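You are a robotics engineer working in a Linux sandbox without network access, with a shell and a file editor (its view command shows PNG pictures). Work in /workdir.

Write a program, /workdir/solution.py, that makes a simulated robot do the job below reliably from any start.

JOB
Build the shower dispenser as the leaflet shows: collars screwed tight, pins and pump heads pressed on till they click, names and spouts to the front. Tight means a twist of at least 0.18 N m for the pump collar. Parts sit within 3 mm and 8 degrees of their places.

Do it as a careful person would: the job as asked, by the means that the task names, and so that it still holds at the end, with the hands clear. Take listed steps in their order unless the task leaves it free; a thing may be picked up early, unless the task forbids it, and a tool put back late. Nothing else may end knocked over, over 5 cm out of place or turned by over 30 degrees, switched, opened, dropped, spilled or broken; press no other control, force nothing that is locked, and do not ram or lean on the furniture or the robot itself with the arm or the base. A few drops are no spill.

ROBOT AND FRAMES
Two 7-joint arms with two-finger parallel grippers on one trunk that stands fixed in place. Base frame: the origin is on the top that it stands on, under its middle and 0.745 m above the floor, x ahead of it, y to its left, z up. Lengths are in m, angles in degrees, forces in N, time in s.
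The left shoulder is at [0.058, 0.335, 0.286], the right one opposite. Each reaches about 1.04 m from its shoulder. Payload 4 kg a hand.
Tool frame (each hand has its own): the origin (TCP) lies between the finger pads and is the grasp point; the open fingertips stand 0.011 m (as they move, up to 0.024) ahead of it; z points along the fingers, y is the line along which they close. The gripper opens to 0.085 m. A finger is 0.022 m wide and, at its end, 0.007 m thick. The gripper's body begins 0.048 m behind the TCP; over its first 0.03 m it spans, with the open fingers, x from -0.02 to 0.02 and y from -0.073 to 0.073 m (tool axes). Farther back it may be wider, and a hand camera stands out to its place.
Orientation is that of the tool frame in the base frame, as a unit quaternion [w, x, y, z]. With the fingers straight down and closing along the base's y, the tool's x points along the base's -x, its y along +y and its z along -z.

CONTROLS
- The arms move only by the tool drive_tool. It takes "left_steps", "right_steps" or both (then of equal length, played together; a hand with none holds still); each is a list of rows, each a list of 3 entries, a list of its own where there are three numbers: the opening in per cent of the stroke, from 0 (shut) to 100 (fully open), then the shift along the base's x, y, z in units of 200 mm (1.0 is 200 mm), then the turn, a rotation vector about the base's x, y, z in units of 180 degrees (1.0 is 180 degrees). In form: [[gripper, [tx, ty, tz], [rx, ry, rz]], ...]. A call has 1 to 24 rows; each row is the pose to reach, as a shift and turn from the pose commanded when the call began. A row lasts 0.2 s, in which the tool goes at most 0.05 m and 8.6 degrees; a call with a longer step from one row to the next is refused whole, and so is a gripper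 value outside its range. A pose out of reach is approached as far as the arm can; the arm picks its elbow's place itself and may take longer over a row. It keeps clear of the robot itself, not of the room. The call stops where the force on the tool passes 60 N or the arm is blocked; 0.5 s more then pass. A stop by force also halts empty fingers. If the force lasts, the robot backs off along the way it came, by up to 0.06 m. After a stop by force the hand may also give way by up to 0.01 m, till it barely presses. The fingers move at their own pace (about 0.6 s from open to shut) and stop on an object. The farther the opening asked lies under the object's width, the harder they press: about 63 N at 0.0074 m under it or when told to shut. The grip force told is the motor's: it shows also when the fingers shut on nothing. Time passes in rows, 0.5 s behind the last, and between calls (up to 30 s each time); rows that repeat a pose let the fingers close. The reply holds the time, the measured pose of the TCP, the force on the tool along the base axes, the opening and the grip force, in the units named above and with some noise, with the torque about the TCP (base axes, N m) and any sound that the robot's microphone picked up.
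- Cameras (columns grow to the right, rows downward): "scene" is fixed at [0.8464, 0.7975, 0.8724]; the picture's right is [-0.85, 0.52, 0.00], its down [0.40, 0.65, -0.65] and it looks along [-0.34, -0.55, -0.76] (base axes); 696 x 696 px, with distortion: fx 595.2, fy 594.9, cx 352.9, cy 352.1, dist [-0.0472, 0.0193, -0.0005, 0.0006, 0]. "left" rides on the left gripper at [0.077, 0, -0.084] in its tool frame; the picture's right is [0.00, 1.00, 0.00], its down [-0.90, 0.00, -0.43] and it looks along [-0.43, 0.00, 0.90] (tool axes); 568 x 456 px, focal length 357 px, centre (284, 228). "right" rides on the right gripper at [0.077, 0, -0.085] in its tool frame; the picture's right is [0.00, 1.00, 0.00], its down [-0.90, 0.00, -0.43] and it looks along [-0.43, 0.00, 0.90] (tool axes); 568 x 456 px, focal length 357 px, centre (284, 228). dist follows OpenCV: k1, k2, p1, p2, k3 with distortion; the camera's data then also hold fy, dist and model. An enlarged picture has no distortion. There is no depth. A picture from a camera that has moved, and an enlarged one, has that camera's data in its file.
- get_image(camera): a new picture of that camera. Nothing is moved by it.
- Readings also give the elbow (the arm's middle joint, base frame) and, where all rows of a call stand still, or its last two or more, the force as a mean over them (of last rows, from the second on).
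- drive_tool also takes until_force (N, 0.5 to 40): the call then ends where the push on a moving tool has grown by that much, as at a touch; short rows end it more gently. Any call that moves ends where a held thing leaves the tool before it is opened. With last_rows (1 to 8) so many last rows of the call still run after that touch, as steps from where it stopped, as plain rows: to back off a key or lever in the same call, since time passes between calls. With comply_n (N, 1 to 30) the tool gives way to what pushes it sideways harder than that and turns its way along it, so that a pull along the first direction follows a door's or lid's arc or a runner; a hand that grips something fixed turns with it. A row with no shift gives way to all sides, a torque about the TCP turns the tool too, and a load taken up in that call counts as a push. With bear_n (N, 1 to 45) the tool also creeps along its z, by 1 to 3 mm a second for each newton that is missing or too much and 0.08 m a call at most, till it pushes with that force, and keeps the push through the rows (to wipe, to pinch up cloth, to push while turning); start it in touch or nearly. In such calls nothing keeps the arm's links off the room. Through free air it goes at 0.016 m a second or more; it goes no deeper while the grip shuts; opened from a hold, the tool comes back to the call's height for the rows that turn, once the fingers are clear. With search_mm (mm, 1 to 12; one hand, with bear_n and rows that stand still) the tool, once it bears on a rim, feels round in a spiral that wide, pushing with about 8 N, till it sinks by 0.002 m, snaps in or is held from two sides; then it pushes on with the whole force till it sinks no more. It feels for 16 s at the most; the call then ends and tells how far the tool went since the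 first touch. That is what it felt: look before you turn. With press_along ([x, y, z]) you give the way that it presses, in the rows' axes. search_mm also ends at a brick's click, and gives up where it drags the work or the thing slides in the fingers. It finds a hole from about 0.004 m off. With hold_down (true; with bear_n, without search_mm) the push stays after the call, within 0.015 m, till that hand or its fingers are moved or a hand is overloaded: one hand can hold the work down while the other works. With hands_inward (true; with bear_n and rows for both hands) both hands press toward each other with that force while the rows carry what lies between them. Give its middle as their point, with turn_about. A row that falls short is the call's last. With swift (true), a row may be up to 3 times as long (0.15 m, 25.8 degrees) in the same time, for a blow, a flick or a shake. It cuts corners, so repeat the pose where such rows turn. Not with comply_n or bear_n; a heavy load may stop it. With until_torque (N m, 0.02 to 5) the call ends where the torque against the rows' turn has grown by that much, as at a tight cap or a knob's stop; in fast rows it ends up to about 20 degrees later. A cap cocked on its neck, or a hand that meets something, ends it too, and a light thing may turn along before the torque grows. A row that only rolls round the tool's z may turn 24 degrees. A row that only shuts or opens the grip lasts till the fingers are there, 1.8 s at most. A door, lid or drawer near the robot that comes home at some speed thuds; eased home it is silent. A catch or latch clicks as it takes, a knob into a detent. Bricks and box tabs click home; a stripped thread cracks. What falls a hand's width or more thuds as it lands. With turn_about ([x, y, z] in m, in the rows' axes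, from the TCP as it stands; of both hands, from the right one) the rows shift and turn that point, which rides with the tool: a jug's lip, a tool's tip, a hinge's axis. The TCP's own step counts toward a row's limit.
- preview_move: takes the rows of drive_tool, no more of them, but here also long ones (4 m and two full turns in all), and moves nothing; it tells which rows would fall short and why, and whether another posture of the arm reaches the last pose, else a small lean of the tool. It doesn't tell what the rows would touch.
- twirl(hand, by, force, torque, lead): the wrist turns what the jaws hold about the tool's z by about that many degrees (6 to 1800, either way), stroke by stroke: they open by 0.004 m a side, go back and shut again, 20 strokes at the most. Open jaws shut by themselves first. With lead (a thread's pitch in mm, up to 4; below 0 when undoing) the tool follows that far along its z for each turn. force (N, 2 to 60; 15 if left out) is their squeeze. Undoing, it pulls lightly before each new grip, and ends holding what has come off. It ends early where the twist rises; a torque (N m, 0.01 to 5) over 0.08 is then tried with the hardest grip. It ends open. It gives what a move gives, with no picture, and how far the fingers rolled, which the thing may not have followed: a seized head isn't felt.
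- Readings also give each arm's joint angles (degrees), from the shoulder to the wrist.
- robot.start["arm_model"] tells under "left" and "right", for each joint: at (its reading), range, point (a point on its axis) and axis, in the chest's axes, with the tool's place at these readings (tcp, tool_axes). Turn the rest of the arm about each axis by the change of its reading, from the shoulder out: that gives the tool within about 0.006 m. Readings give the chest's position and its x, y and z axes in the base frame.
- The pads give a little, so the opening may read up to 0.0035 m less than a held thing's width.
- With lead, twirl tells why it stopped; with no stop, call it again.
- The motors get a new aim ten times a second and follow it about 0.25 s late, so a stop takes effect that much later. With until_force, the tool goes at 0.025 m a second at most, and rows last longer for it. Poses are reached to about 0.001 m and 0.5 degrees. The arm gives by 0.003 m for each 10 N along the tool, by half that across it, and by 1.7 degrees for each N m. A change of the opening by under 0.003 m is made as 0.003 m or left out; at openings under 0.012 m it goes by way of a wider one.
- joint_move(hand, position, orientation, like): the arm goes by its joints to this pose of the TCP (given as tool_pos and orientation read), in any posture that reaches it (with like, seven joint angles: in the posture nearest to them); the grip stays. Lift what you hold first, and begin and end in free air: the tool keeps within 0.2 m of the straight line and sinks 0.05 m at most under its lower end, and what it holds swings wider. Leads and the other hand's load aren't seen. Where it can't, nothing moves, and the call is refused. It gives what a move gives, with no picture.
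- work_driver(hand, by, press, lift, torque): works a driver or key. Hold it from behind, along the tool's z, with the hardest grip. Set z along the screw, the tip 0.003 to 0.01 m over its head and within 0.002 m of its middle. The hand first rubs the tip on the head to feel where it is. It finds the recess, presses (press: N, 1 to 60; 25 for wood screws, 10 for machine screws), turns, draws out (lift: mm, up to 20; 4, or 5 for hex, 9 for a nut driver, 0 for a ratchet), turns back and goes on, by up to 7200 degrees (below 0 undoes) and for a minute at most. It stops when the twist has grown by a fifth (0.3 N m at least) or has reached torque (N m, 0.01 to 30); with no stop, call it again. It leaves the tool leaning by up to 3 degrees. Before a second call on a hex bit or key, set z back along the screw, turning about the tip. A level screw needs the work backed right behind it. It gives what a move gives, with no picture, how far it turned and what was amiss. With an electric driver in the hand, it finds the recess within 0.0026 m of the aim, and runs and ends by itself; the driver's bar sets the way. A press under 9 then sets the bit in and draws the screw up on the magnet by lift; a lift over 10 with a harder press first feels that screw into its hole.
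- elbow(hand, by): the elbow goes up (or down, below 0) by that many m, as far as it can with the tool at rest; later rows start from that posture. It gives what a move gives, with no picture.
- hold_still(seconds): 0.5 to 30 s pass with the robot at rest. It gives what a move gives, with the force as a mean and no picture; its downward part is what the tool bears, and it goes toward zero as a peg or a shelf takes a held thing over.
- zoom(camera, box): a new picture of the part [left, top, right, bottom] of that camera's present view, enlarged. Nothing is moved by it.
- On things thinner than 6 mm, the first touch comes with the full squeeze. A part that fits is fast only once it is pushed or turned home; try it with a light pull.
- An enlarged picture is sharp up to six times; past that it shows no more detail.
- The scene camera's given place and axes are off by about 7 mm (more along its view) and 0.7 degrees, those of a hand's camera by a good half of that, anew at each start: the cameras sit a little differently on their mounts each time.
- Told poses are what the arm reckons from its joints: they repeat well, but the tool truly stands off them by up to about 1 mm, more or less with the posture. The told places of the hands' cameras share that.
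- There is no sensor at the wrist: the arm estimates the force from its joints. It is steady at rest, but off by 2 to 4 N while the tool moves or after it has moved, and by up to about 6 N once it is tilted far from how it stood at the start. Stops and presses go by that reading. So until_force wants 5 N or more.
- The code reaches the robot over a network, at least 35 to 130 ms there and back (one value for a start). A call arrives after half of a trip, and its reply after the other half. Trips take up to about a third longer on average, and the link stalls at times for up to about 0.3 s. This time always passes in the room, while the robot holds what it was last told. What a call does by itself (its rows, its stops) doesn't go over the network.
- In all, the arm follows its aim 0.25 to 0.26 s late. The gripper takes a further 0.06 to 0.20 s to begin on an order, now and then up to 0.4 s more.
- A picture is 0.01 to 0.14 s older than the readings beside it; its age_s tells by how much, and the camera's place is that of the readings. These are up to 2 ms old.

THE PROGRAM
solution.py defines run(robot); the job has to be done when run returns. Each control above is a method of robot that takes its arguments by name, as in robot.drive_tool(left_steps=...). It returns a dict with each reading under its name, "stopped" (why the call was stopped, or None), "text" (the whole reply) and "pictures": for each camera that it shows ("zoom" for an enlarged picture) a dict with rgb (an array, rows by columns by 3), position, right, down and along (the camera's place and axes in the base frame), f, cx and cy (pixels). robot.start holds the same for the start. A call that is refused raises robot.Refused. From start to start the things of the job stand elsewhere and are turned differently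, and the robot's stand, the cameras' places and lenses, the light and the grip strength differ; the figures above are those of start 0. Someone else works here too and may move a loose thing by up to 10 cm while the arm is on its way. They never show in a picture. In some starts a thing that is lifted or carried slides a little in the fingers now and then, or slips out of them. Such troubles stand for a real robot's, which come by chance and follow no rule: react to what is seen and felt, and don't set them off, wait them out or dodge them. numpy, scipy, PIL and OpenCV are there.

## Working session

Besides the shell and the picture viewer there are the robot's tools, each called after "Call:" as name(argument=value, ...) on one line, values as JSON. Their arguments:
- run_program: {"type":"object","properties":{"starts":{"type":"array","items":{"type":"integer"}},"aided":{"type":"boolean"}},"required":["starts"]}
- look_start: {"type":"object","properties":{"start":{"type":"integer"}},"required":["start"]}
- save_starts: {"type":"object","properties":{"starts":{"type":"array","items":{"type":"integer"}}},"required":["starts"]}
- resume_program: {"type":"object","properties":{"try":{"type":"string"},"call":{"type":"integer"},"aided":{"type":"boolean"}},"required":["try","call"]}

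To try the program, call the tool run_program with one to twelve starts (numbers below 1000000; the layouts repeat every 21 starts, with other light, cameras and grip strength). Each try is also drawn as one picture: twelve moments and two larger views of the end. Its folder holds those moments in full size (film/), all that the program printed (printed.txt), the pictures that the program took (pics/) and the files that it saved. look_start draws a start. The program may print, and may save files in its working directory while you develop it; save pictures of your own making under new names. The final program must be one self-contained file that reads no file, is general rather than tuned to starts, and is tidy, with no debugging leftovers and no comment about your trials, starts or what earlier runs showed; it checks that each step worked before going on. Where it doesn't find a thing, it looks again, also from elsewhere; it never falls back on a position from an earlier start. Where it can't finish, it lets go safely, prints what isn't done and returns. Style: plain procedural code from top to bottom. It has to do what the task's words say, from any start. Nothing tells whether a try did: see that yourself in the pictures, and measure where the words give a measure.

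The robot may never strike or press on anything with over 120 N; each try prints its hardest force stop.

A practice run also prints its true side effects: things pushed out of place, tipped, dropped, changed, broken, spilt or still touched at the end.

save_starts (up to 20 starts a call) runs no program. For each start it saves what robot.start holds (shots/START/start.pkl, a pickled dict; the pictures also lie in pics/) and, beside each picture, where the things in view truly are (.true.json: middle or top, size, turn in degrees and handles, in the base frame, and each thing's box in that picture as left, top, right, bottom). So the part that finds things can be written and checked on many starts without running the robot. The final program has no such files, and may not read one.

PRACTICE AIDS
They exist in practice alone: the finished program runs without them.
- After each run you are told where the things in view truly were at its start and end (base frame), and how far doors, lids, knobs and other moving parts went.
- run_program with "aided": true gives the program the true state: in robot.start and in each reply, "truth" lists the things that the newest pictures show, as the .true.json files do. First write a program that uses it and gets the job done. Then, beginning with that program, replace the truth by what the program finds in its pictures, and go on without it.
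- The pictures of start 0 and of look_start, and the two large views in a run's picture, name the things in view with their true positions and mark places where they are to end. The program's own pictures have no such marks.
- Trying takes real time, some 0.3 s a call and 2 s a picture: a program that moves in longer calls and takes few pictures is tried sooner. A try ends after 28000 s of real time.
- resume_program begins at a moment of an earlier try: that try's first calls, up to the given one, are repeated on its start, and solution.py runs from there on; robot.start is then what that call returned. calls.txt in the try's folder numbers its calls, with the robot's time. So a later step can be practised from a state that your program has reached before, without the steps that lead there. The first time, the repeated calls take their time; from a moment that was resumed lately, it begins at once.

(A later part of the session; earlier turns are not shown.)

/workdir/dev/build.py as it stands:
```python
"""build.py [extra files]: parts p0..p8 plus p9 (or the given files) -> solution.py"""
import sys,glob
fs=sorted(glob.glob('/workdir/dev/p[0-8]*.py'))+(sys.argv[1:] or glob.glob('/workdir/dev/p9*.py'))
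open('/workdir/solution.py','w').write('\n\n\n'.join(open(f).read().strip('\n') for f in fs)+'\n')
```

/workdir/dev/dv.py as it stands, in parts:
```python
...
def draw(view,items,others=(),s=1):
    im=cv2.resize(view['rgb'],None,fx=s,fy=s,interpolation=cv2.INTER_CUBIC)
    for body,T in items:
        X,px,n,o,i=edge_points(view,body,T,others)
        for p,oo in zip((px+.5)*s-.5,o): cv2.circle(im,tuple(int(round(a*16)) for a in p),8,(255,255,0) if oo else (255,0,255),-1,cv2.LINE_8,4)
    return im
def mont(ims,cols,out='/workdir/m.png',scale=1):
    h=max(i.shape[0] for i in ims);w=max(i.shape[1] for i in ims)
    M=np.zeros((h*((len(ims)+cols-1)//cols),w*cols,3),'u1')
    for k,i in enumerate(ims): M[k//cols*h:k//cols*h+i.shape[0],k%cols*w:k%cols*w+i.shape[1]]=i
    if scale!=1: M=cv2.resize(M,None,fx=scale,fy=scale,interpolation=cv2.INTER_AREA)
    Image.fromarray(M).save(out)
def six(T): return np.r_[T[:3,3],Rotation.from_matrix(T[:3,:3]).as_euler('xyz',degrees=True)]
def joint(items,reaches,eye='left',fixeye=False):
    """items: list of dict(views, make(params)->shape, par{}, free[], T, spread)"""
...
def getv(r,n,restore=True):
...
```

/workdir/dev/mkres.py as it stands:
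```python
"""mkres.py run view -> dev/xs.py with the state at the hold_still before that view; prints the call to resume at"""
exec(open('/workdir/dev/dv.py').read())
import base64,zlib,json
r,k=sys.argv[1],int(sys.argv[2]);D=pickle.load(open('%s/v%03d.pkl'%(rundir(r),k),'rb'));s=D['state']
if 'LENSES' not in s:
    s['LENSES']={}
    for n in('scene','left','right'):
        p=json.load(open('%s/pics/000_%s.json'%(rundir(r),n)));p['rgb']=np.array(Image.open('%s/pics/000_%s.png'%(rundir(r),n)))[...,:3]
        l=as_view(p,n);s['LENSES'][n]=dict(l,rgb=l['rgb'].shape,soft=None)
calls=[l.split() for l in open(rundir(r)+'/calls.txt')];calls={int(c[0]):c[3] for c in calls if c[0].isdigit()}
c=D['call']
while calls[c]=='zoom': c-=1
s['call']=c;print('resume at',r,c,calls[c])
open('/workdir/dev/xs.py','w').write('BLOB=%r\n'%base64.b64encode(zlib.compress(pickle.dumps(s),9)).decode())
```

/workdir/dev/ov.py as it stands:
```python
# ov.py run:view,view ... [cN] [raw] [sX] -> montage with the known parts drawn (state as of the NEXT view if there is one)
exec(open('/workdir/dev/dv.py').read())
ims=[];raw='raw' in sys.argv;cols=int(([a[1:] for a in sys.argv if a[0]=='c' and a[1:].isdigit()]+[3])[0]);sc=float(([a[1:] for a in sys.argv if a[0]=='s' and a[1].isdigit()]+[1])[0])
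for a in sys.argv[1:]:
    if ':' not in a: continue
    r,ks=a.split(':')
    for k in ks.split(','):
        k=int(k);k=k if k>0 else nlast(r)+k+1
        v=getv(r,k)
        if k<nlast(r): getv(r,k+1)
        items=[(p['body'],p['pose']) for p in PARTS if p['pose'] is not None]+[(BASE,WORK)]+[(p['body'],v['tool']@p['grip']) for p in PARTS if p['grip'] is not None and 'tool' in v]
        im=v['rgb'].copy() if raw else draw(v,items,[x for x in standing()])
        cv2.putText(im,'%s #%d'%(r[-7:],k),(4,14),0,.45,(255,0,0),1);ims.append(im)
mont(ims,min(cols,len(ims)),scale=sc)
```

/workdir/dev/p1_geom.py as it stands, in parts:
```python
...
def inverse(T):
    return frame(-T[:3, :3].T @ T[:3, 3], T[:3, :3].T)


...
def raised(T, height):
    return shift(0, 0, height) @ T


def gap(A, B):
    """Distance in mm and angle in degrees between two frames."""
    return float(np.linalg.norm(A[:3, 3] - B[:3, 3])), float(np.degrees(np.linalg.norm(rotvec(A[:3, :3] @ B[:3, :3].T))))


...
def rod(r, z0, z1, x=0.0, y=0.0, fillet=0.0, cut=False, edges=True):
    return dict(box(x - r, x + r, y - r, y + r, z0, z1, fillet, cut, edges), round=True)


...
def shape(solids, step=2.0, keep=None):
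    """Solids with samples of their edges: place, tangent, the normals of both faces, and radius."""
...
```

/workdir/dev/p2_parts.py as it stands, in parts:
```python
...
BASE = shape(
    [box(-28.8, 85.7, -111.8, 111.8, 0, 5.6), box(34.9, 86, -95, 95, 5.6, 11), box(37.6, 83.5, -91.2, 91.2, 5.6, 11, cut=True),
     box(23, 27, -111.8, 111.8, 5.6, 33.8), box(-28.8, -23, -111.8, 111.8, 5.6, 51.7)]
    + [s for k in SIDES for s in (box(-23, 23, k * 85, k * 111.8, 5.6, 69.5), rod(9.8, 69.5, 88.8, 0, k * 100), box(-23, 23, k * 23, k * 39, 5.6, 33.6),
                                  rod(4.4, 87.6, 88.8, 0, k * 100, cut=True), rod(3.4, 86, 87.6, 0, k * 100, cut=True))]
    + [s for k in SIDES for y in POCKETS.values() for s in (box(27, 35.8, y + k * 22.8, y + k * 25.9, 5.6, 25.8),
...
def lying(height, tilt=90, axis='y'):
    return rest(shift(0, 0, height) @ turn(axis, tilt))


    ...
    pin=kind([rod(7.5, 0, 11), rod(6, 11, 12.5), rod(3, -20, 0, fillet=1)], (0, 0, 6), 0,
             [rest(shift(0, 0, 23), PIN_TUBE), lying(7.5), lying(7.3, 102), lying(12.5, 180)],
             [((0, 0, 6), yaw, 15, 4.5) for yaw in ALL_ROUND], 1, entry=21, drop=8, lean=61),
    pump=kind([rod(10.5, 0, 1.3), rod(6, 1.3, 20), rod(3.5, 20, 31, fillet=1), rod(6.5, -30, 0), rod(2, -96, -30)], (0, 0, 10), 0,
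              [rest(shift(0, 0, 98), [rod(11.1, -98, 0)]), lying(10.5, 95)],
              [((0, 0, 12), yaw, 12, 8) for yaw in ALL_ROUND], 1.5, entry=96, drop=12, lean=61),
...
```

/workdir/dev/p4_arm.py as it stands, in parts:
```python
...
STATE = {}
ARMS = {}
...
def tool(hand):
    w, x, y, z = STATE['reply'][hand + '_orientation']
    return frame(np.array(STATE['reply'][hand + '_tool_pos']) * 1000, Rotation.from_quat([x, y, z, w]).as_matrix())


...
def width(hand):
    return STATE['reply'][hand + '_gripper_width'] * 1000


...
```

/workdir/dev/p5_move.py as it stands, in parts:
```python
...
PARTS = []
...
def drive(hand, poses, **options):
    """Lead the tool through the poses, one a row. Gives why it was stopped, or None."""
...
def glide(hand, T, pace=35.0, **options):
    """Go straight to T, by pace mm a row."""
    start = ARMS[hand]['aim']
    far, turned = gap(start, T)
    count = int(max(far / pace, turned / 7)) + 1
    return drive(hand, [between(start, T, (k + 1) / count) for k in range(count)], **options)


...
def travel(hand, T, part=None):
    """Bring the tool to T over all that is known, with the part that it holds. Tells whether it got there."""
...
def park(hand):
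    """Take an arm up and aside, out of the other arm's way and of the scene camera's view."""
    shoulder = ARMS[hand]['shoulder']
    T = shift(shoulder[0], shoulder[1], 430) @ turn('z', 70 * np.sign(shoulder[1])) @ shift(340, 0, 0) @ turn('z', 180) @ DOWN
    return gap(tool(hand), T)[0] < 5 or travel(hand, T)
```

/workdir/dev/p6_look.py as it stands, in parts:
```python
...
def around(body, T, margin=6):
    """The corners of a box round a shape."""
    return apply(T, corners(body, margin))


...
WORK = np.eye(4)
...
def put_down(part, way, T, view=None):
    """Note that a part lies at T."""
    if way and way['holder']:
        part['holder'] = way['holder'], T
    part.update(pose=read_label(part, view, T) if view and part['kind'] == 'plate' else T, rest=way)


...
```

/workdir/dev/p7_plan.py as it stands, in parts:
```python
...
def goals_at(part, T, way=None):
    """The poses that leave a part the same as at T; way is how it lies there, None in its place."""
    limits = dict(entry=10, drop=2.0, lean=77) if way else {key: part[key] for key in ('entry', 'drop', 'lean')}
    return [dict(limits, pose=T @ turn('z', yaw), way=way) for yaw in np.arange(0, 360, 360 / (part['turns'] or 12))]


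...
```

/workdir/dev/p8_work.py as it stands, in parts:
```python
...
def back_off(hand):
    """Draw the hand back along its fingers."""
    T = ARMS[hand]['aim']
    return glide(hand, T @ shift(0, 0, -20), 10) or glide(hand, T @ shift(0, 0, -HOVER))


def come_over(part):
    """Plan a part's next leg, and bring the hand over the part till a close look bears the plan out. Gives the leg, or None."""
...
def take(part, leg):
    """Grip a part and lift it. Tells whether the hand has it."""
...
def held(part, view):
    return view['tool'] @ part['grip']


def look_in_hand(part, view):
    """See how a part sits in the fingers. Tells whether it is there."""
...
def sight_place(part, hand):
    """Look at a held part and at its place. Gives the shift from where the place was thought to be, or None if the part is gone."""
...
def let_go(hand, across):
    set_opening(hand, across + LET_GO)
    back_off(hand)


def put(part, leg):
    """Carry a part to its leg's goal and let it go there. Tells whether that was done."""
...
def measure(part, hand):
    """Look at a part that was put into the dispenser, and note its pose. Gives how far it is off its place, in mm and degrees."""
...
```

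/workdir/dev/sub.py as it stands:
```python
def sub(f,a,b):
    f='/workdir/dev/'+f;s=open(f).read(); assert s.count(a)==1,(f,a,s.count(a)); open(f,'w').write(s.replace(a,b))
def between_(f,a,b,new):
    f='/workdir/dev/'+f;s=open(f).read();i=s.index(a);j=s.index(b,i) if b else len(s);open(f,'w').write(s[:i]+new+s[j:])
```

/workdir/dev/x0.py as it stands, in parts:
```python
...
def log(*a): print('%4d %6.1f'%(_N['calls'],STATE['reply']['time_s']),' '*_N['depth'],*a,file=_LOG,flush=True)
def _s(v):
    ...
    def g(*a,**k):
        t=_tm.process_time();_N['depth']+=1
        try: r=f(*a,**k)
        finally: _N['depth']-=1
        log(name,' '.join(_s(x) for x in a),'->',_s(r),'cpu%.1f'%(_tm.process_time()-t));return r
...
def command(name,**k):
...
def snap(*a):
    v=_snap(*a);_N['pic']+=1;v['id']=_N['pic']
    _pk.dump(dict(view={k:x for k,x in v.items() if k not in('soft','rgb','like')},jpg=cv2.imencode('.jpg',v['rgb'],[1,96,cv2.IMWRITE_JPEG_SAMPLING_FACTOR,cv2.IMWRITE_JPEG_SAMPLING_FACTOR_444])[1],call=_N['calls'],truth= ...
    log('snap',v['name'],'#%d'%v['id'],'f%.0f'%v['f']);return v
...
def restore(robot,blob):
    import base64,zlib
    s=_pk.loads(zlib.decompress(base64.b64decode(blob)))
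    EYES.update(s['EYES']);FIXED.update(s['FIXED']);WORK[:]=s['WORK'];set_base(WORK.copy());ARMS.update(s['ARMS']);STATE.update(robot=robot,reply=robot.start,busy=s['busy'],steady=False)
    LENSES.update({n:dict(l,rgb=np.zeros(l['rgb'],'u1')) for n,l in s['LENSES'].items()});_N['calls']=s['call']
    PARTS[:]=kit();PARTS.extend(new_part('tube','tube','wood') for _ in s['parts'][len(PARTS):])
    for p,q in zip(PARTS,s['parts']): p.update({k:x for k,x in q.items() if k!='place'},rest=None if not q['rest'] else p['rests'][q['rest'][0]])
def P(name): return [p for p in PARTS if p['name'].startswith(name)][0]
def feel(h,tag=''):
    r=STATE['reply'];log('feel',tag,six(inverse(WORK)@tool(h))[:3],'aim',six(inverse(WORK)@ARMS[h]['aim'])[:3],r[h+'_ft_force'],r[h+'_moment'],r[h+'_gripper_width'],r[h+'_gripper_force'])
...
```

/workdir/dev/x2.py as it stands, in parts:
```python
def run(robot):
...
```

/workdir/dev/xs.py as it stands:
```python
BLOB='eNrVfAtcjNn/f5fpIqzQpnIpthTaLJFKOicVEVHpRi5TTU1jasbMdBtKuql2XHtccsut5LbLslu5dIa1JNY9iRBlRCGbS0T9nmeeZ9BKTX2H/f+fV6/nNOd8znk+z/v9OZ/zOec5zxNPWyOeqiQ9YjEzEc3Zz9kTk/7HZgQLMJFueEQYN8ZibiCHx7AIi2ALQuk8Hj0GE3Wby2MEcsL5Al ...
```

```bash
cd /workdir; cat runs/015_start6/log.txt | grep -v -E 'set_opening|travel.*True|choose_goal.*True' | cut -c1-230
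```

```text
 314  452.7   snap left #1 f397
 315  452.7   snap left #2 f870
 315  452.7   look_in_hand first pin left -> True cpu0.0
 315  452.7   base W[ 0.3 -0.2 -0.1  0.  -0.1  0. ]
 315  452.7  sight_place first pin left -> W[-234.2 -360.4  -12.9   -0.1   -0.1   45. ] cpu0.3
 316  454.5  feel  [ -0.3  -99.98 145.7 ] aim [  -0.35 -100.02  145.95] [-1.2, 0.1, 0.8] [-0.06, -0.31, 0.07] 0.0148 36.4
 317  455.5  feel 22 [ -0.02 -99.98 142.1 ] aim [  -0.35 -100.02  141.95] [-1.2, 0.4, 0.6] [-0.09, -0.36, 0.06] 0.0148 37.4
 318  456.3  feel 20 [  -0.44 -100.12  139.6 ] aim [  -0.35 -100.02  139.95] [-1.3, 0.0, 0.2] [-0.02, -0.33, 0.14] 0.0148 36.5
 319  457.2  feel 18 [  -0.37 -100.19  137.7 ] aim [  -0.35 -100.02  137.95] [-1.5, -0.1, -0.9] [0.04, -0.38, 0.1] 0.0148 36.9
 320  458.0  feel 16 [  -0.23 -100.19  136.2 ] aim [  -0.35 -100.02  135.95] [-2.0, -1.5, -0.1] [0.24, -0.46, 0.1] 0.0148 36.4
 321  458.8  feel 14 [  -0.02 -100.12  135.  ] aim [  -0.35 -100.02  133.95] [-2.9, -0.1, 2.5] [0.11, -0.4, 0.17] 0.0148 36.2
 322  459.6  feel 12 [  0.12 -99.98 134.6 ] aim [  -0.35 -100.02  131.95] [-3.3, 0.7, 5.6] [0.16, -0.37, 0.14] 0.0148 36.2
 323  460.5  feel 10 [  -0.02 -100.12  133.5 ] aim [  -0.35 -100.02  129.95] [-3.3, 1.6, 7.5] [0.16, -0.29, 0.13] 0.0148 37.0
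 324  461.3  feel 8 [   0.19 -100.05  130.  ] aim [  -0.35 -100.02  127.95] [-2.8, 1.5, 5.0] [-0.02, -0.33, 0.18] 0.0148 37.1
 325  462.1  feel 6 [  -0.23 -100.05  128.3 ] aim [  -0.35 -100.02  125.95] [-3.0, 1.8, 5.5] [0.04, -0.4, 0.17] 0.0148 36.7
 326  462.9  feel 4 [  -0.23 -100.05  127.8 ] aim [  -0.35 -100.02  123.95] [-3.5, 1.9, 7.4] [0.1, -0.4, 0.17] 0.0148 36.2
 327  463.7  feel 2 [  -0.16 -100.26  127.  ] aim [  -0.35 -100.02  121.95] [-4.2, 3.2, 11.8] [0.1, -0.37, 0.16] 0.0148 36.7
 328  464.6  feel 0 [   0.12 -100.26  126.6 ] aim [  -0.35 -100.02  119.95] [-4.5, 3.4, 13.9] [0.08, -0.36, 0.15] 0.0148 36.7
 329  465.4  feel -2 [   0.4  -100.26  126.2 ] aim [  -0.35 -100.02  117.95] [-4.7, 2.9, 17.4] [0.07, -0.35, 0.17] 0.0148 36.8
 330  466.2  feel -4 [   0.69 -100.4   125.7 ] aim [  -0.35 -100.02  115.95] [-5.0, 3.0, 19.2] [0.07, -0.33, 0.14] 0.0148 37.0
 331  467.1  feel -6 [   1.25 -100.4   125.1 ] aim [  -0.35 -100.02  113.95] [-5.1, 3.3, 20.9] [0.11, -0.26, 0.13] 0.0148 36.4
 332  467.9  ## drive_tool {'heard': 'snap'} [-4.7, 1.6, 17.1] 0.0148 36.8
 332  467.9  feel -8 [   1.04 -100.33  120.4 ] aim [  -0.35 -100.02  111.95] [-4.7, 1.6, 17.1] [-0.07, -0.38, 0.12] 0.0148 36.8
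 333  468.7  feel -10 [   1.11 -100.26  120.4 ] aim [  -0.35 -100.02  109.95] [-5.9, 3.8, 20.8] [-0.01, -0.37, 0.13] 0.0148 36.3
 334  469.5  feel -12 [   1.18 -100.33  120.1 ] aim [  -0.35 -100.02  107.95] [-6.4, 4.8, 24.2] [-0.01, -0.29, 0.14] 0.0148 36.3
 335  470.4  feel  [   1.11 -100.26  120.1 ] aim [   1.18 -100.33  120.1 ] [-2.2, 0.9, 0.6] [-0.09, -0.47, 0.13] 0.0148 36.2
 337  471.5  snap left #3 f556
 342  475.9  snap left #4 f427
 343  475.9  snap left #5 f1120
 343  475.9  base W[ 0.2 -0.1  0.2 -0.  -0.2  0.1]
 343  475.9  measure W[   0.6 -100.2   95.     0.4    1.3    0. ] W[ 0.2 -0.1  0.2 -0.  -0.2  0.1] (1.0, 0.9285714285714286)
 343  475.9  plan second pin ('left', '2.2', 31.0, 'W[ 180.2  195.    48.5 -180.     0.   -45.1]', 'W[  0.  100.  120.5 180.    0.    0. ]', '0.0', False) cpu0.3
 348  483.5   snap left #6 f956
 348  483.5  inspect second pin left -> True cpu0.1
 348  483.5  plan second pin ('left', '2.1', 31.0, 'W[ 179.9  194.9   48.5 -180.     0.1  -46.2]', 'W[  0.  100.  120.5 180.    0.  -90. ]', '0.0', False) cpu0.4
 353  490.7  take second pin leg -> True cpu0.0
 357  495.9   snap left #7 f440
 358  495.9   snap left #8 f969
 358  495.9   look_in_hand second pin left -> True cpu0.0
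 358  495.9   base W[ 0.4 -0.2 -0.7 -0.1 -0.  -0.1]
 358  495.9  sight_place second pin left -> W[-234.7 -360.   -12.4   -0.1    0.    45. ] cpu0.3
 360  499.1  ## drive_tool {'stopped': 'stopped in row 4 (left hand): the force on the tool changed by as much as was asked; the commanded pose now li', 'stopped in row 4 (left hand)': "the force on the tool changed by as much as 
 360  499.1  feel  [  2.06 100.84 140.2 ] aim [  2.06 100.84 140.2 ] [-1.7, -1.0, 1.9] [0.25, -0.32, 0.12] 0.0148 36.5
 361  503.1  ## drive_tool {'stopped': 'stopped in row 2 (left hand): it sank and bears again, or is held from two sides; the commanded pose is now th', 'the left tool went since the first touch': [-0.0011, 0.0003, -0.0135], 'stop
 361  503.1  feel  [  0.78 100.41 127.1 ] aim [  0.78 100.41 127.1 ] [-1.4, 0.3, 1.3] [-0.16, -0.4, 0.14] 0.0148 37.1
 361  503.1  pper_width: 0.0851
right_gripper_force: 0.1
right_joint angles: [-64.5, 3.7, 6.2, 80.2, -0.3, 96.3, 0.9]
right_elbow: [0.0672, -0.3581, 0.7059]
left joints allow a turn about the tool's z of: [120.0, -340.0]
the left tool went since the first touch: [-0.0011, 0.0003, -0.0135]
chest position: [0.0, 0.0, 0.2858]
chest axes: [[1.0, 0.0, 0.0], [0.0, 1.0, 0.0], [0.0, 0.0, 1.0]]
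stopped in row 2 (left hand): it sank and bears again, or is held from two sides; the commanded pose is now the measured one
 366  508.0  snap left #9 f477
 367  508.0  snap left #10 f1370
 367  508.0  base W[ 0.5 -0.1 -0.7 -0.   0.   0. ]
 367  508.0  measure W[ 0.2 99.9 96.8 -0.1  0.3 -0. ] W[ 0.5 -0.1 -0.7 -0.   0.   0. ] (0.46903223215459705, 0.916083916083916)
 370  513.5  ## drive_tool {'stopped': 'stopped in row 8 (left hand): the force on the tool changed by as much as was asked; the commanded pose now li', 'stopped in row 8 (left hand)': "the force on the tool changed by as much as 
 370  513.5  feel  [  0.43  99.78 137.3 ] aim [  0.43  99.78 137.3 ] [-2.3, -0.2, 1.1] [0.11, -0.36, 0.0] 0.0 47.5
 371  516.4  ## drive_tool {'heard': 'snap'} [-9.9, 2.1, 29.5] 0.0 49.2
 371  516.4  feel  [  1.63  99.99 130.8 ] aim [  0.5   99.97 115.46] [-9.9, 2.1, 29.5] [0.01, -0.14, 0.04] 0.0 49.2
 374  518.7  snap left #11 f473
 375  518.7  snap left #12 f1379
 375  518.7  base W[ 0.4 -0.3 -0.3 -0.   0.   0.1]
 375  518.7  measure W[ 0.2 99.8 96.1 -0.3  0.6 -0. ] W[ 0.4 -0.3 -0.3 -0.   0.   0.1] (0.9902187671747293, 0.9225352112676056)
 375  518.7  plan pump of the green bottle ('left', '2.0', 28.0, 'W[-34.8 175.  126.  180.    0.  -75.1]', 'W[   0.  -62.  138. -180.    0. -120.]', '0.0', False) cpu0.4
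 379  523.2   snap left #13 f638
 379  523.2  inspect pump of the green bottle left -> True cpu0.1
 379  523.2  plan pump of the green bottle ('left', '2.0', 28.0, 'W[-34.7 174.9 126.1 179.9   0.1 -75.2]', 'W[   0.  -62.  138. -180.    0. -120.]', '0.0', False) cpu0.3
 384  530.7  take pump of the green bottle leg -> True cpu0.0
 388  535.1   snap left #14 f509
 389  535.1   snap left #15 f548
 389  535.1   look_in_hand pump of the green bottle left -> True cpu0.0
 389  535.1   base W[-0.1 -0.3  0.2  0.1 -0.4  0. ]
 389  535.1  sight_place pump of the green bottle left -> W[-233.9 -360.8  -14.1   -0.2   -0.4   45. ] cpu0.4
 390  535.1  snap scene #16 f4990
```

```bash
cd /workdir
python dev/ov.py 015_start6:13,15,16,3,10,12 c3 raw
```

```text
(no output)
```

View /workdir/m.png

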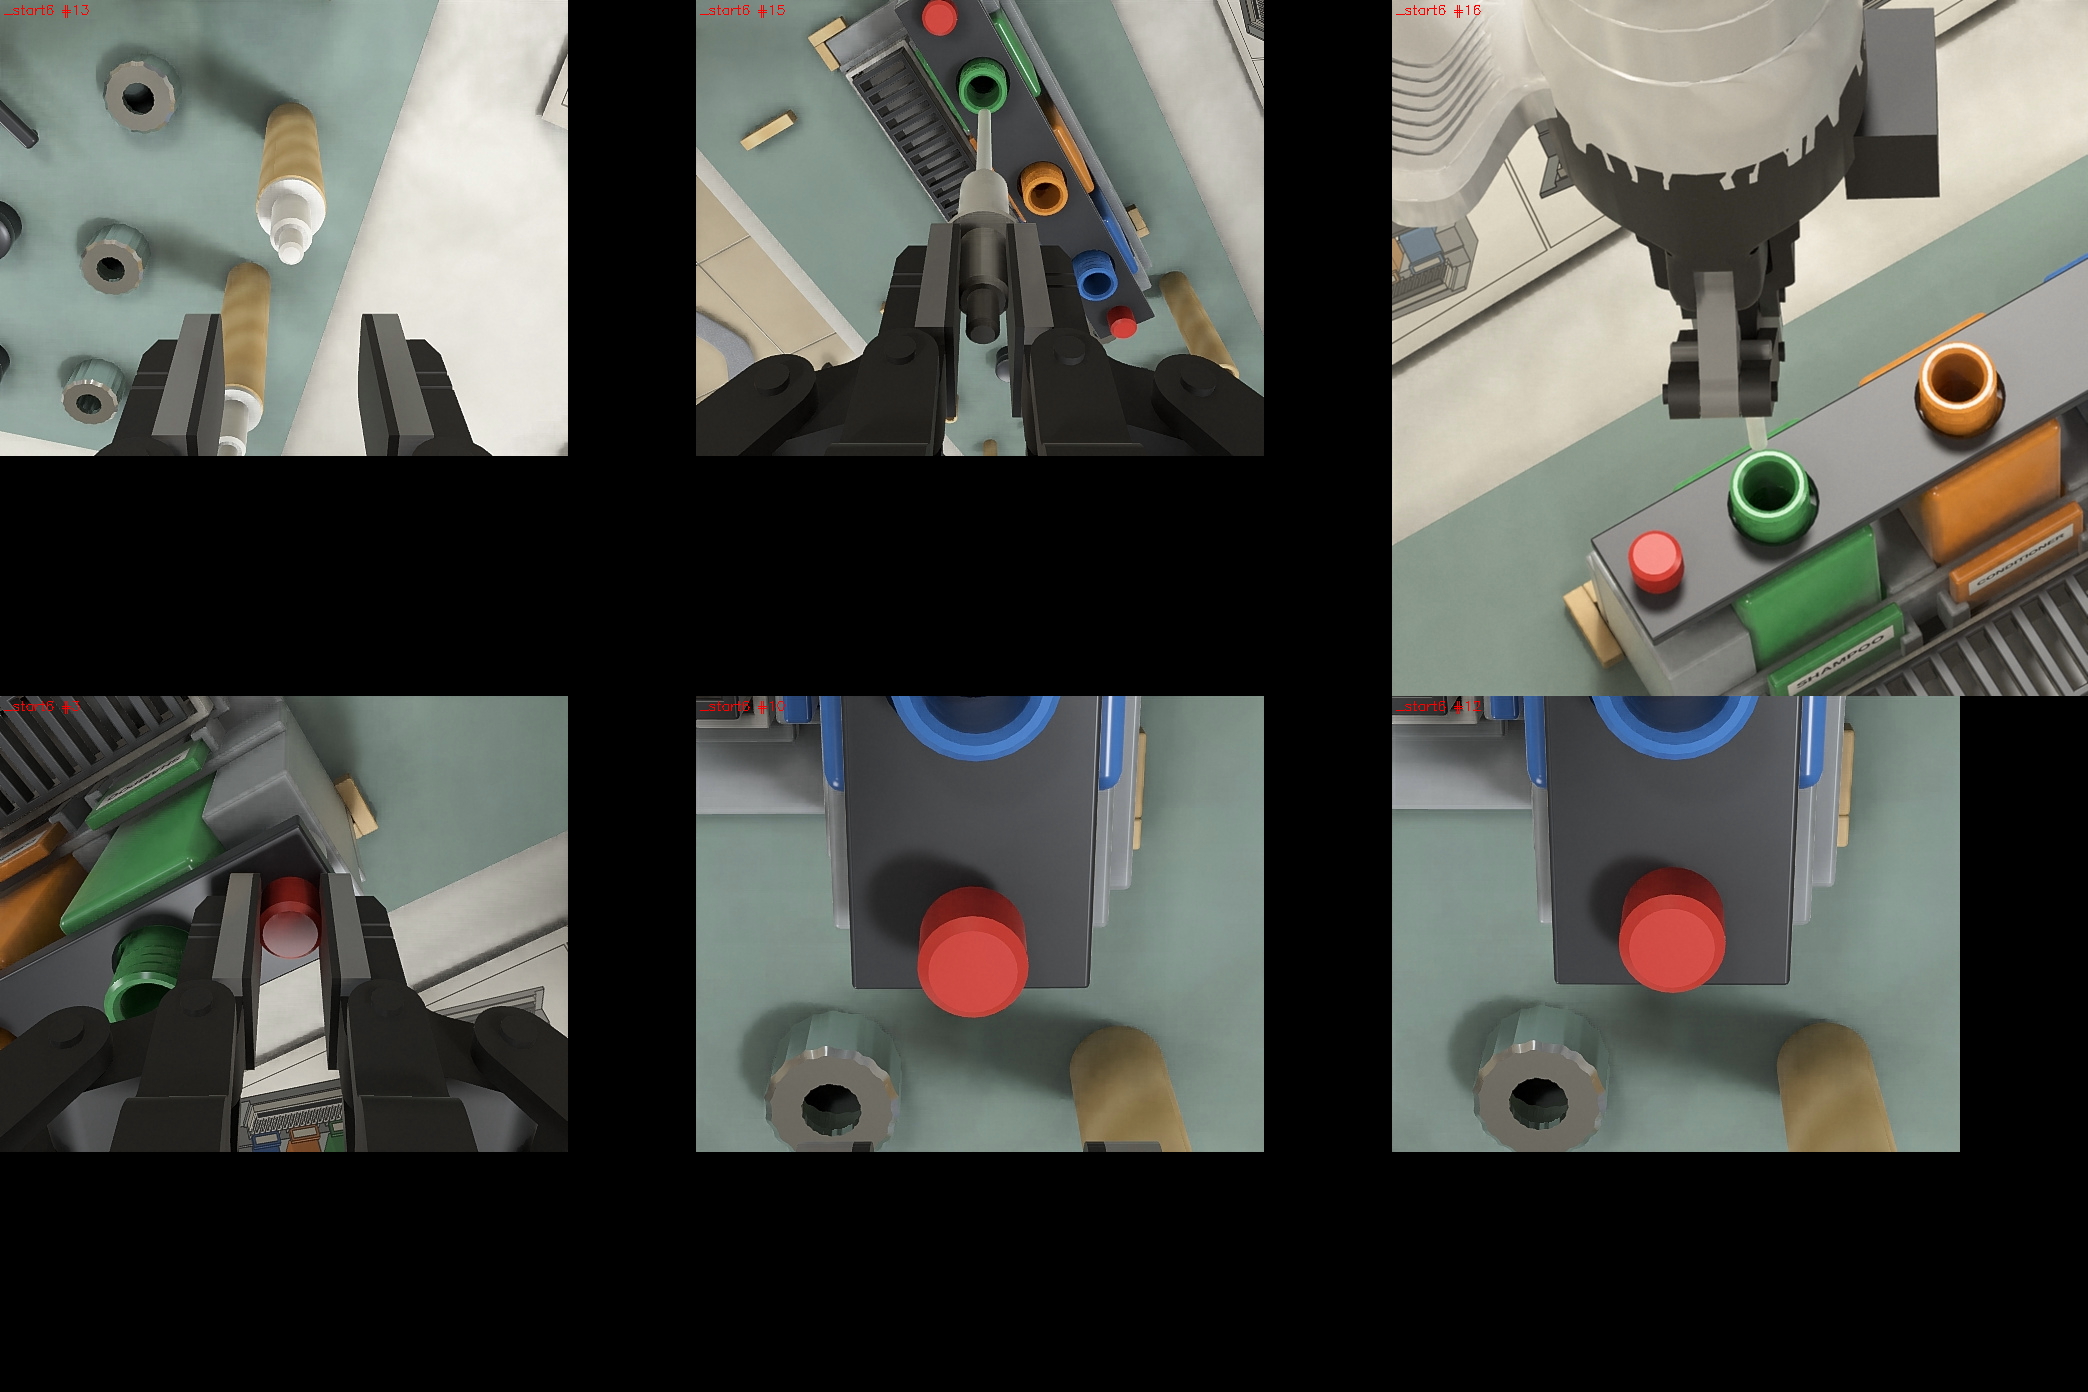

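```bash
cd /workdir; cat > dev/a.py <<'E'
exec(open('/workdir/dev/dv.py').read())
close=getv('015_start6',15);part=[p for p in PARTS if p['grip'] is not None][0];look_in_hand(part,close);print(six(part['grip']))
def pump(L=30.,r=6.5,rt=2.,Lt=96.): return shape([rod(10.5, 0, 1.3), rod(6, 1.3, 20), rod(3.5, 20, 31, fillet=1), rod(r, -L, 0), rod(rt, -Lt, -L)],1)
it=dict(views=[close],make=pump,par=dict(L=30.,r=6.5,rt=2.,Lt=96.),free=['L','r','rt','Lt'],T=held(part,close),spread=[.5,.5,.2,.3,.3,.3])
a=draw(close,[(part['body'],it['T'])],s=3)[200:1100,600:1100]
joint([it],(3,3,2,2,1.5,1,.8,.6,.5,.4,.3),fixeye=True)
b=draw(close,[(pump(**it['par']),it['T'])],s=3)[200:1100,600:1100]
c=cv2.resize(np.array(Image.open('/workdir/leaf.png'))[720:900,1620:1900,:3],None,fx=3,fy=3,interpolation=cv2.INTER_CUBIC)
mont([a,b,c],3,scale=.8)
E
python dev/a.py
```

```text
[   0.29   -0.15   27.76 -179.95   -0.31 -119.98]
eye [-0.66  1.56 -0.4  -0.3  -0.13  0.03] [(0.75, 0.043)]
    [375.95  43.86 248.13   0.19   0.31 -44.91] L=29.09(0.51) r=7.05(0.10) rt=2.57(0.05) Lt=95.92(0.86)
```

View /workdir/m.png

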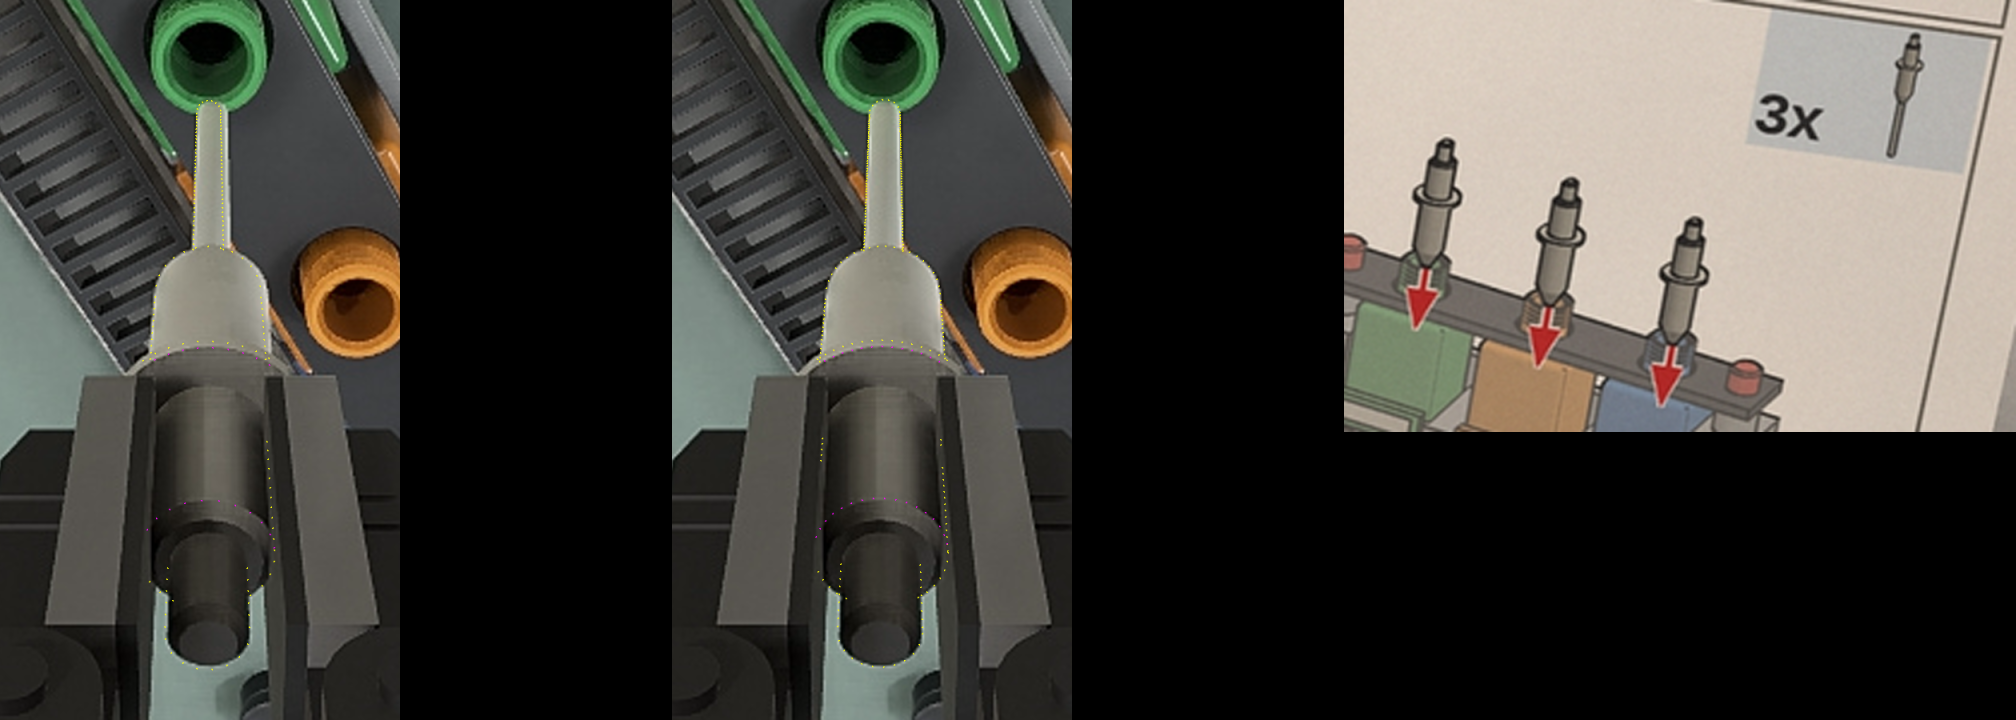

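```bash
cd /workdir; cat > dev/b.py <<'E'
exec(open('/workdir/dev/sub.py').read())
sub('p2_parts.py',"rod(6, 1.3, 20), rod(3.5, 20, 31, fillet=1), rod(6.5, -30, 0), rod(2, -96, -30)]","rod(6, 1.3, 20, fillet=0.8), rod(3.5, 20, 31, fillet=1), rod(7, -29, 0), rod(2.5, -96, -29)]")
sub('p2_parts.py',"lying(10.5, 95)","lying(10.5, 85.2)")
sub('p2_parts.py',"lying(7.5), lying(7.3, 102), lying(12.5, 180)","lying(7.5), lying(12.5, 180)")
E
python dev/b.py; python dev/mkres.py 015_start6 14; wc -l runs/015_start6/calls.txt
cat > dev/x2.py <<'E'
def tail(): log(' | '.join(l for l in STATE['reply']['text'].split('\n') if not l.startswith(('left_','right_','chest','time_s'))))
def run(robot):
    restore(robot,BLOB);h='left'
    part=P('pump of the green');leg=dict(hand=h,across=12,goal=min(goals_at(part,WORK@part['place']),key=lambda g:gap(g['pose'],tool(h)@part['grip'])[1]))
    put(part,leg);measure(part,h)
    for c in('orange','blue'):
        part=P('pump of the '+c);leg=come_over(part);take(part,leg);put(part,leg);measure(part,h)
    part=P('collar of the green');leg=come_over(part);take(part,leg)
    T=leg['goal']['pose']@inverse(part['grip']);travel(h,raised(T,76),part);err=sight_place(part,h);T=err@leg['goal']['pose']@inverse(part['grip'])
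    log(_s(T),_s(part['grip']))
    glide(h,raised(T,52),12);glide(h,raised(T,0),4,until_force=7);feel(h)
    drive(h,[ARMS[h]['aim']]*2,bear_n=8,search_mm=3);feel(h);tail()
    ARMS[h]['aim']=tool(h);snap(h,around(part['body'],WORK@part['place'],20))
    for k in range(6):
        r=command('twirl',hand=h,by=360,force=15,torque=0.25,lead=3);feel(h);tail();ARMS[h]['aim']=tool(h)
        snap(h,around(part['body'],WORK@part['place'],20))
        if r['stopped']: break
    ARMS[h]['opening']=width(h);back_off(h);part['grip']=None;put_down(part,None,WORK@part['place']);measure(part,h)
    part=P('head of the green');leg=come_over(part);take(part,leg)
    T=leg['goal']['pose']@inverse(part['grip']);travel(h,raised(T,45),part);err=sight_place(part,h);T=err@leg['goal']['pose']@inverse(part['grip'])
    log(_s(T),_s(part['grip']))
    glide(h,raised(T,16),12);feel(h)
    for z in list(range(12,-35,-2)):
        s=glide(h,raised(T,z),3);feel(h,z)
        if s or STATE['reply'][h+'_ft_force'][2]>45 or STATE['reply'].get('heard'): break
    glide(h,tool(h));feel(h)
    let_go(h,26);part['grip']=None;put_down(part,None,WORK@part['place']);measure(part,h)
    park(h);snap('scene',around(BASE,WORK,30))
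E
python dev/build.py dev/x0.py dev/xs.py dev/x2.py
```

```text
resume at 015_start6 387 hold_still
390 runs/015_start6/calls.txt
```

Call:
resume_program(try="015_start6", call=387, aided=true)

```text
start 6: the program ran to its end; ended at 790 s after 131 calls; force stops 0; side effects: none; picture: runs/016_start6/film.png
truly, at the start (base frame, m): refill bottle middle [0.208, -0.047, 0.064], turned 17.0 degrees; name plate middle [0.301, -0.272, 0.027], turned 45.0 degrees; dosing pump middle [0.52, 0.237, 0.078], turned 45.0 degrees; refill bottle middle [0.075, -0.214, 0.022], turned 66.0 degrees; name plate middle [0.417, -0.156, 0.027], turned 45.0 degrees; dosing pump middle [0.578, 0.295, 0.078], turned 45.0 degrees; refill bottle middle [0.26, 0.018, 0.064], turned 88.0 degrees; name plate middle [0.359, -0.214, 0.027], turned 45.0 degrees; dosing pump middle [0.636, 0.353, 0.078], turned 45.0 degrees; locking bar middle [0.53, -0.021, 0.025], turned 45.0 degrees; drip trough middle [0.26, -0.119, 0.02], turned 45.0 degrees; drip grid middle [0.313, -0.171, 0.023], turned 45.0 degrees; pump collar middle [0.566, 0.191, 0.022], turned 45.0 degrees; pump head middle [0.623, 0.154, 0.021], turned -170.0 degrees; pump collar middle [0.624, 0.249, 0.022], turned 45.0 degrees; pump head middle [0.679, 0.193, 0.021], turned 45.0 degrees
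truly, at the end (base frame, m): refill bottle middle [0.378, 0.044, 0.07], turned 45.0 degrees; name plate middle [0.398, 0.024, 0.039], turned 45.0 degrees; refill bottle middle [0.421, 0.088, 0.07], turned 45.0 degrees; name plate middle [0.443, 0.067, 0.039], turned 45.0 degrees; dosing pump middle [0.421, 0.089, 0.091], turned -1.0 degrees; refill bottle middle [0.465, 0.132, 0.07], turned 135.0 degrees; name plate middle [0.486, 0.111, 0.039], turned 44.0 degrees; dosing pump middle [0.465, 0.132, 0.091], turned 0.0 degrees; locking bar middle [0.421, 0.089, 0.104], turned 45.0 degrees; drip trough middle [0.463, 0.046, 0.026], turned 45.0 degrees; drip grid middle [0.464, 0.046, 0.032], turned 45.0 degrees; pump collar middle [0.566, 0.191, 0.022], turned 45.0 degrees; pump head middle [0.391, 0.031, 0.153], turned 45.0 degrees; pump collar middle [0.378, 0.044, 0.117], turned -13.0 degrees; pump head middle [0.679, 0.193, 0.021], turned 45.0 degrees; pump collar middle [0.682, 0.307, 0.022], turned 45.0 degrees
```

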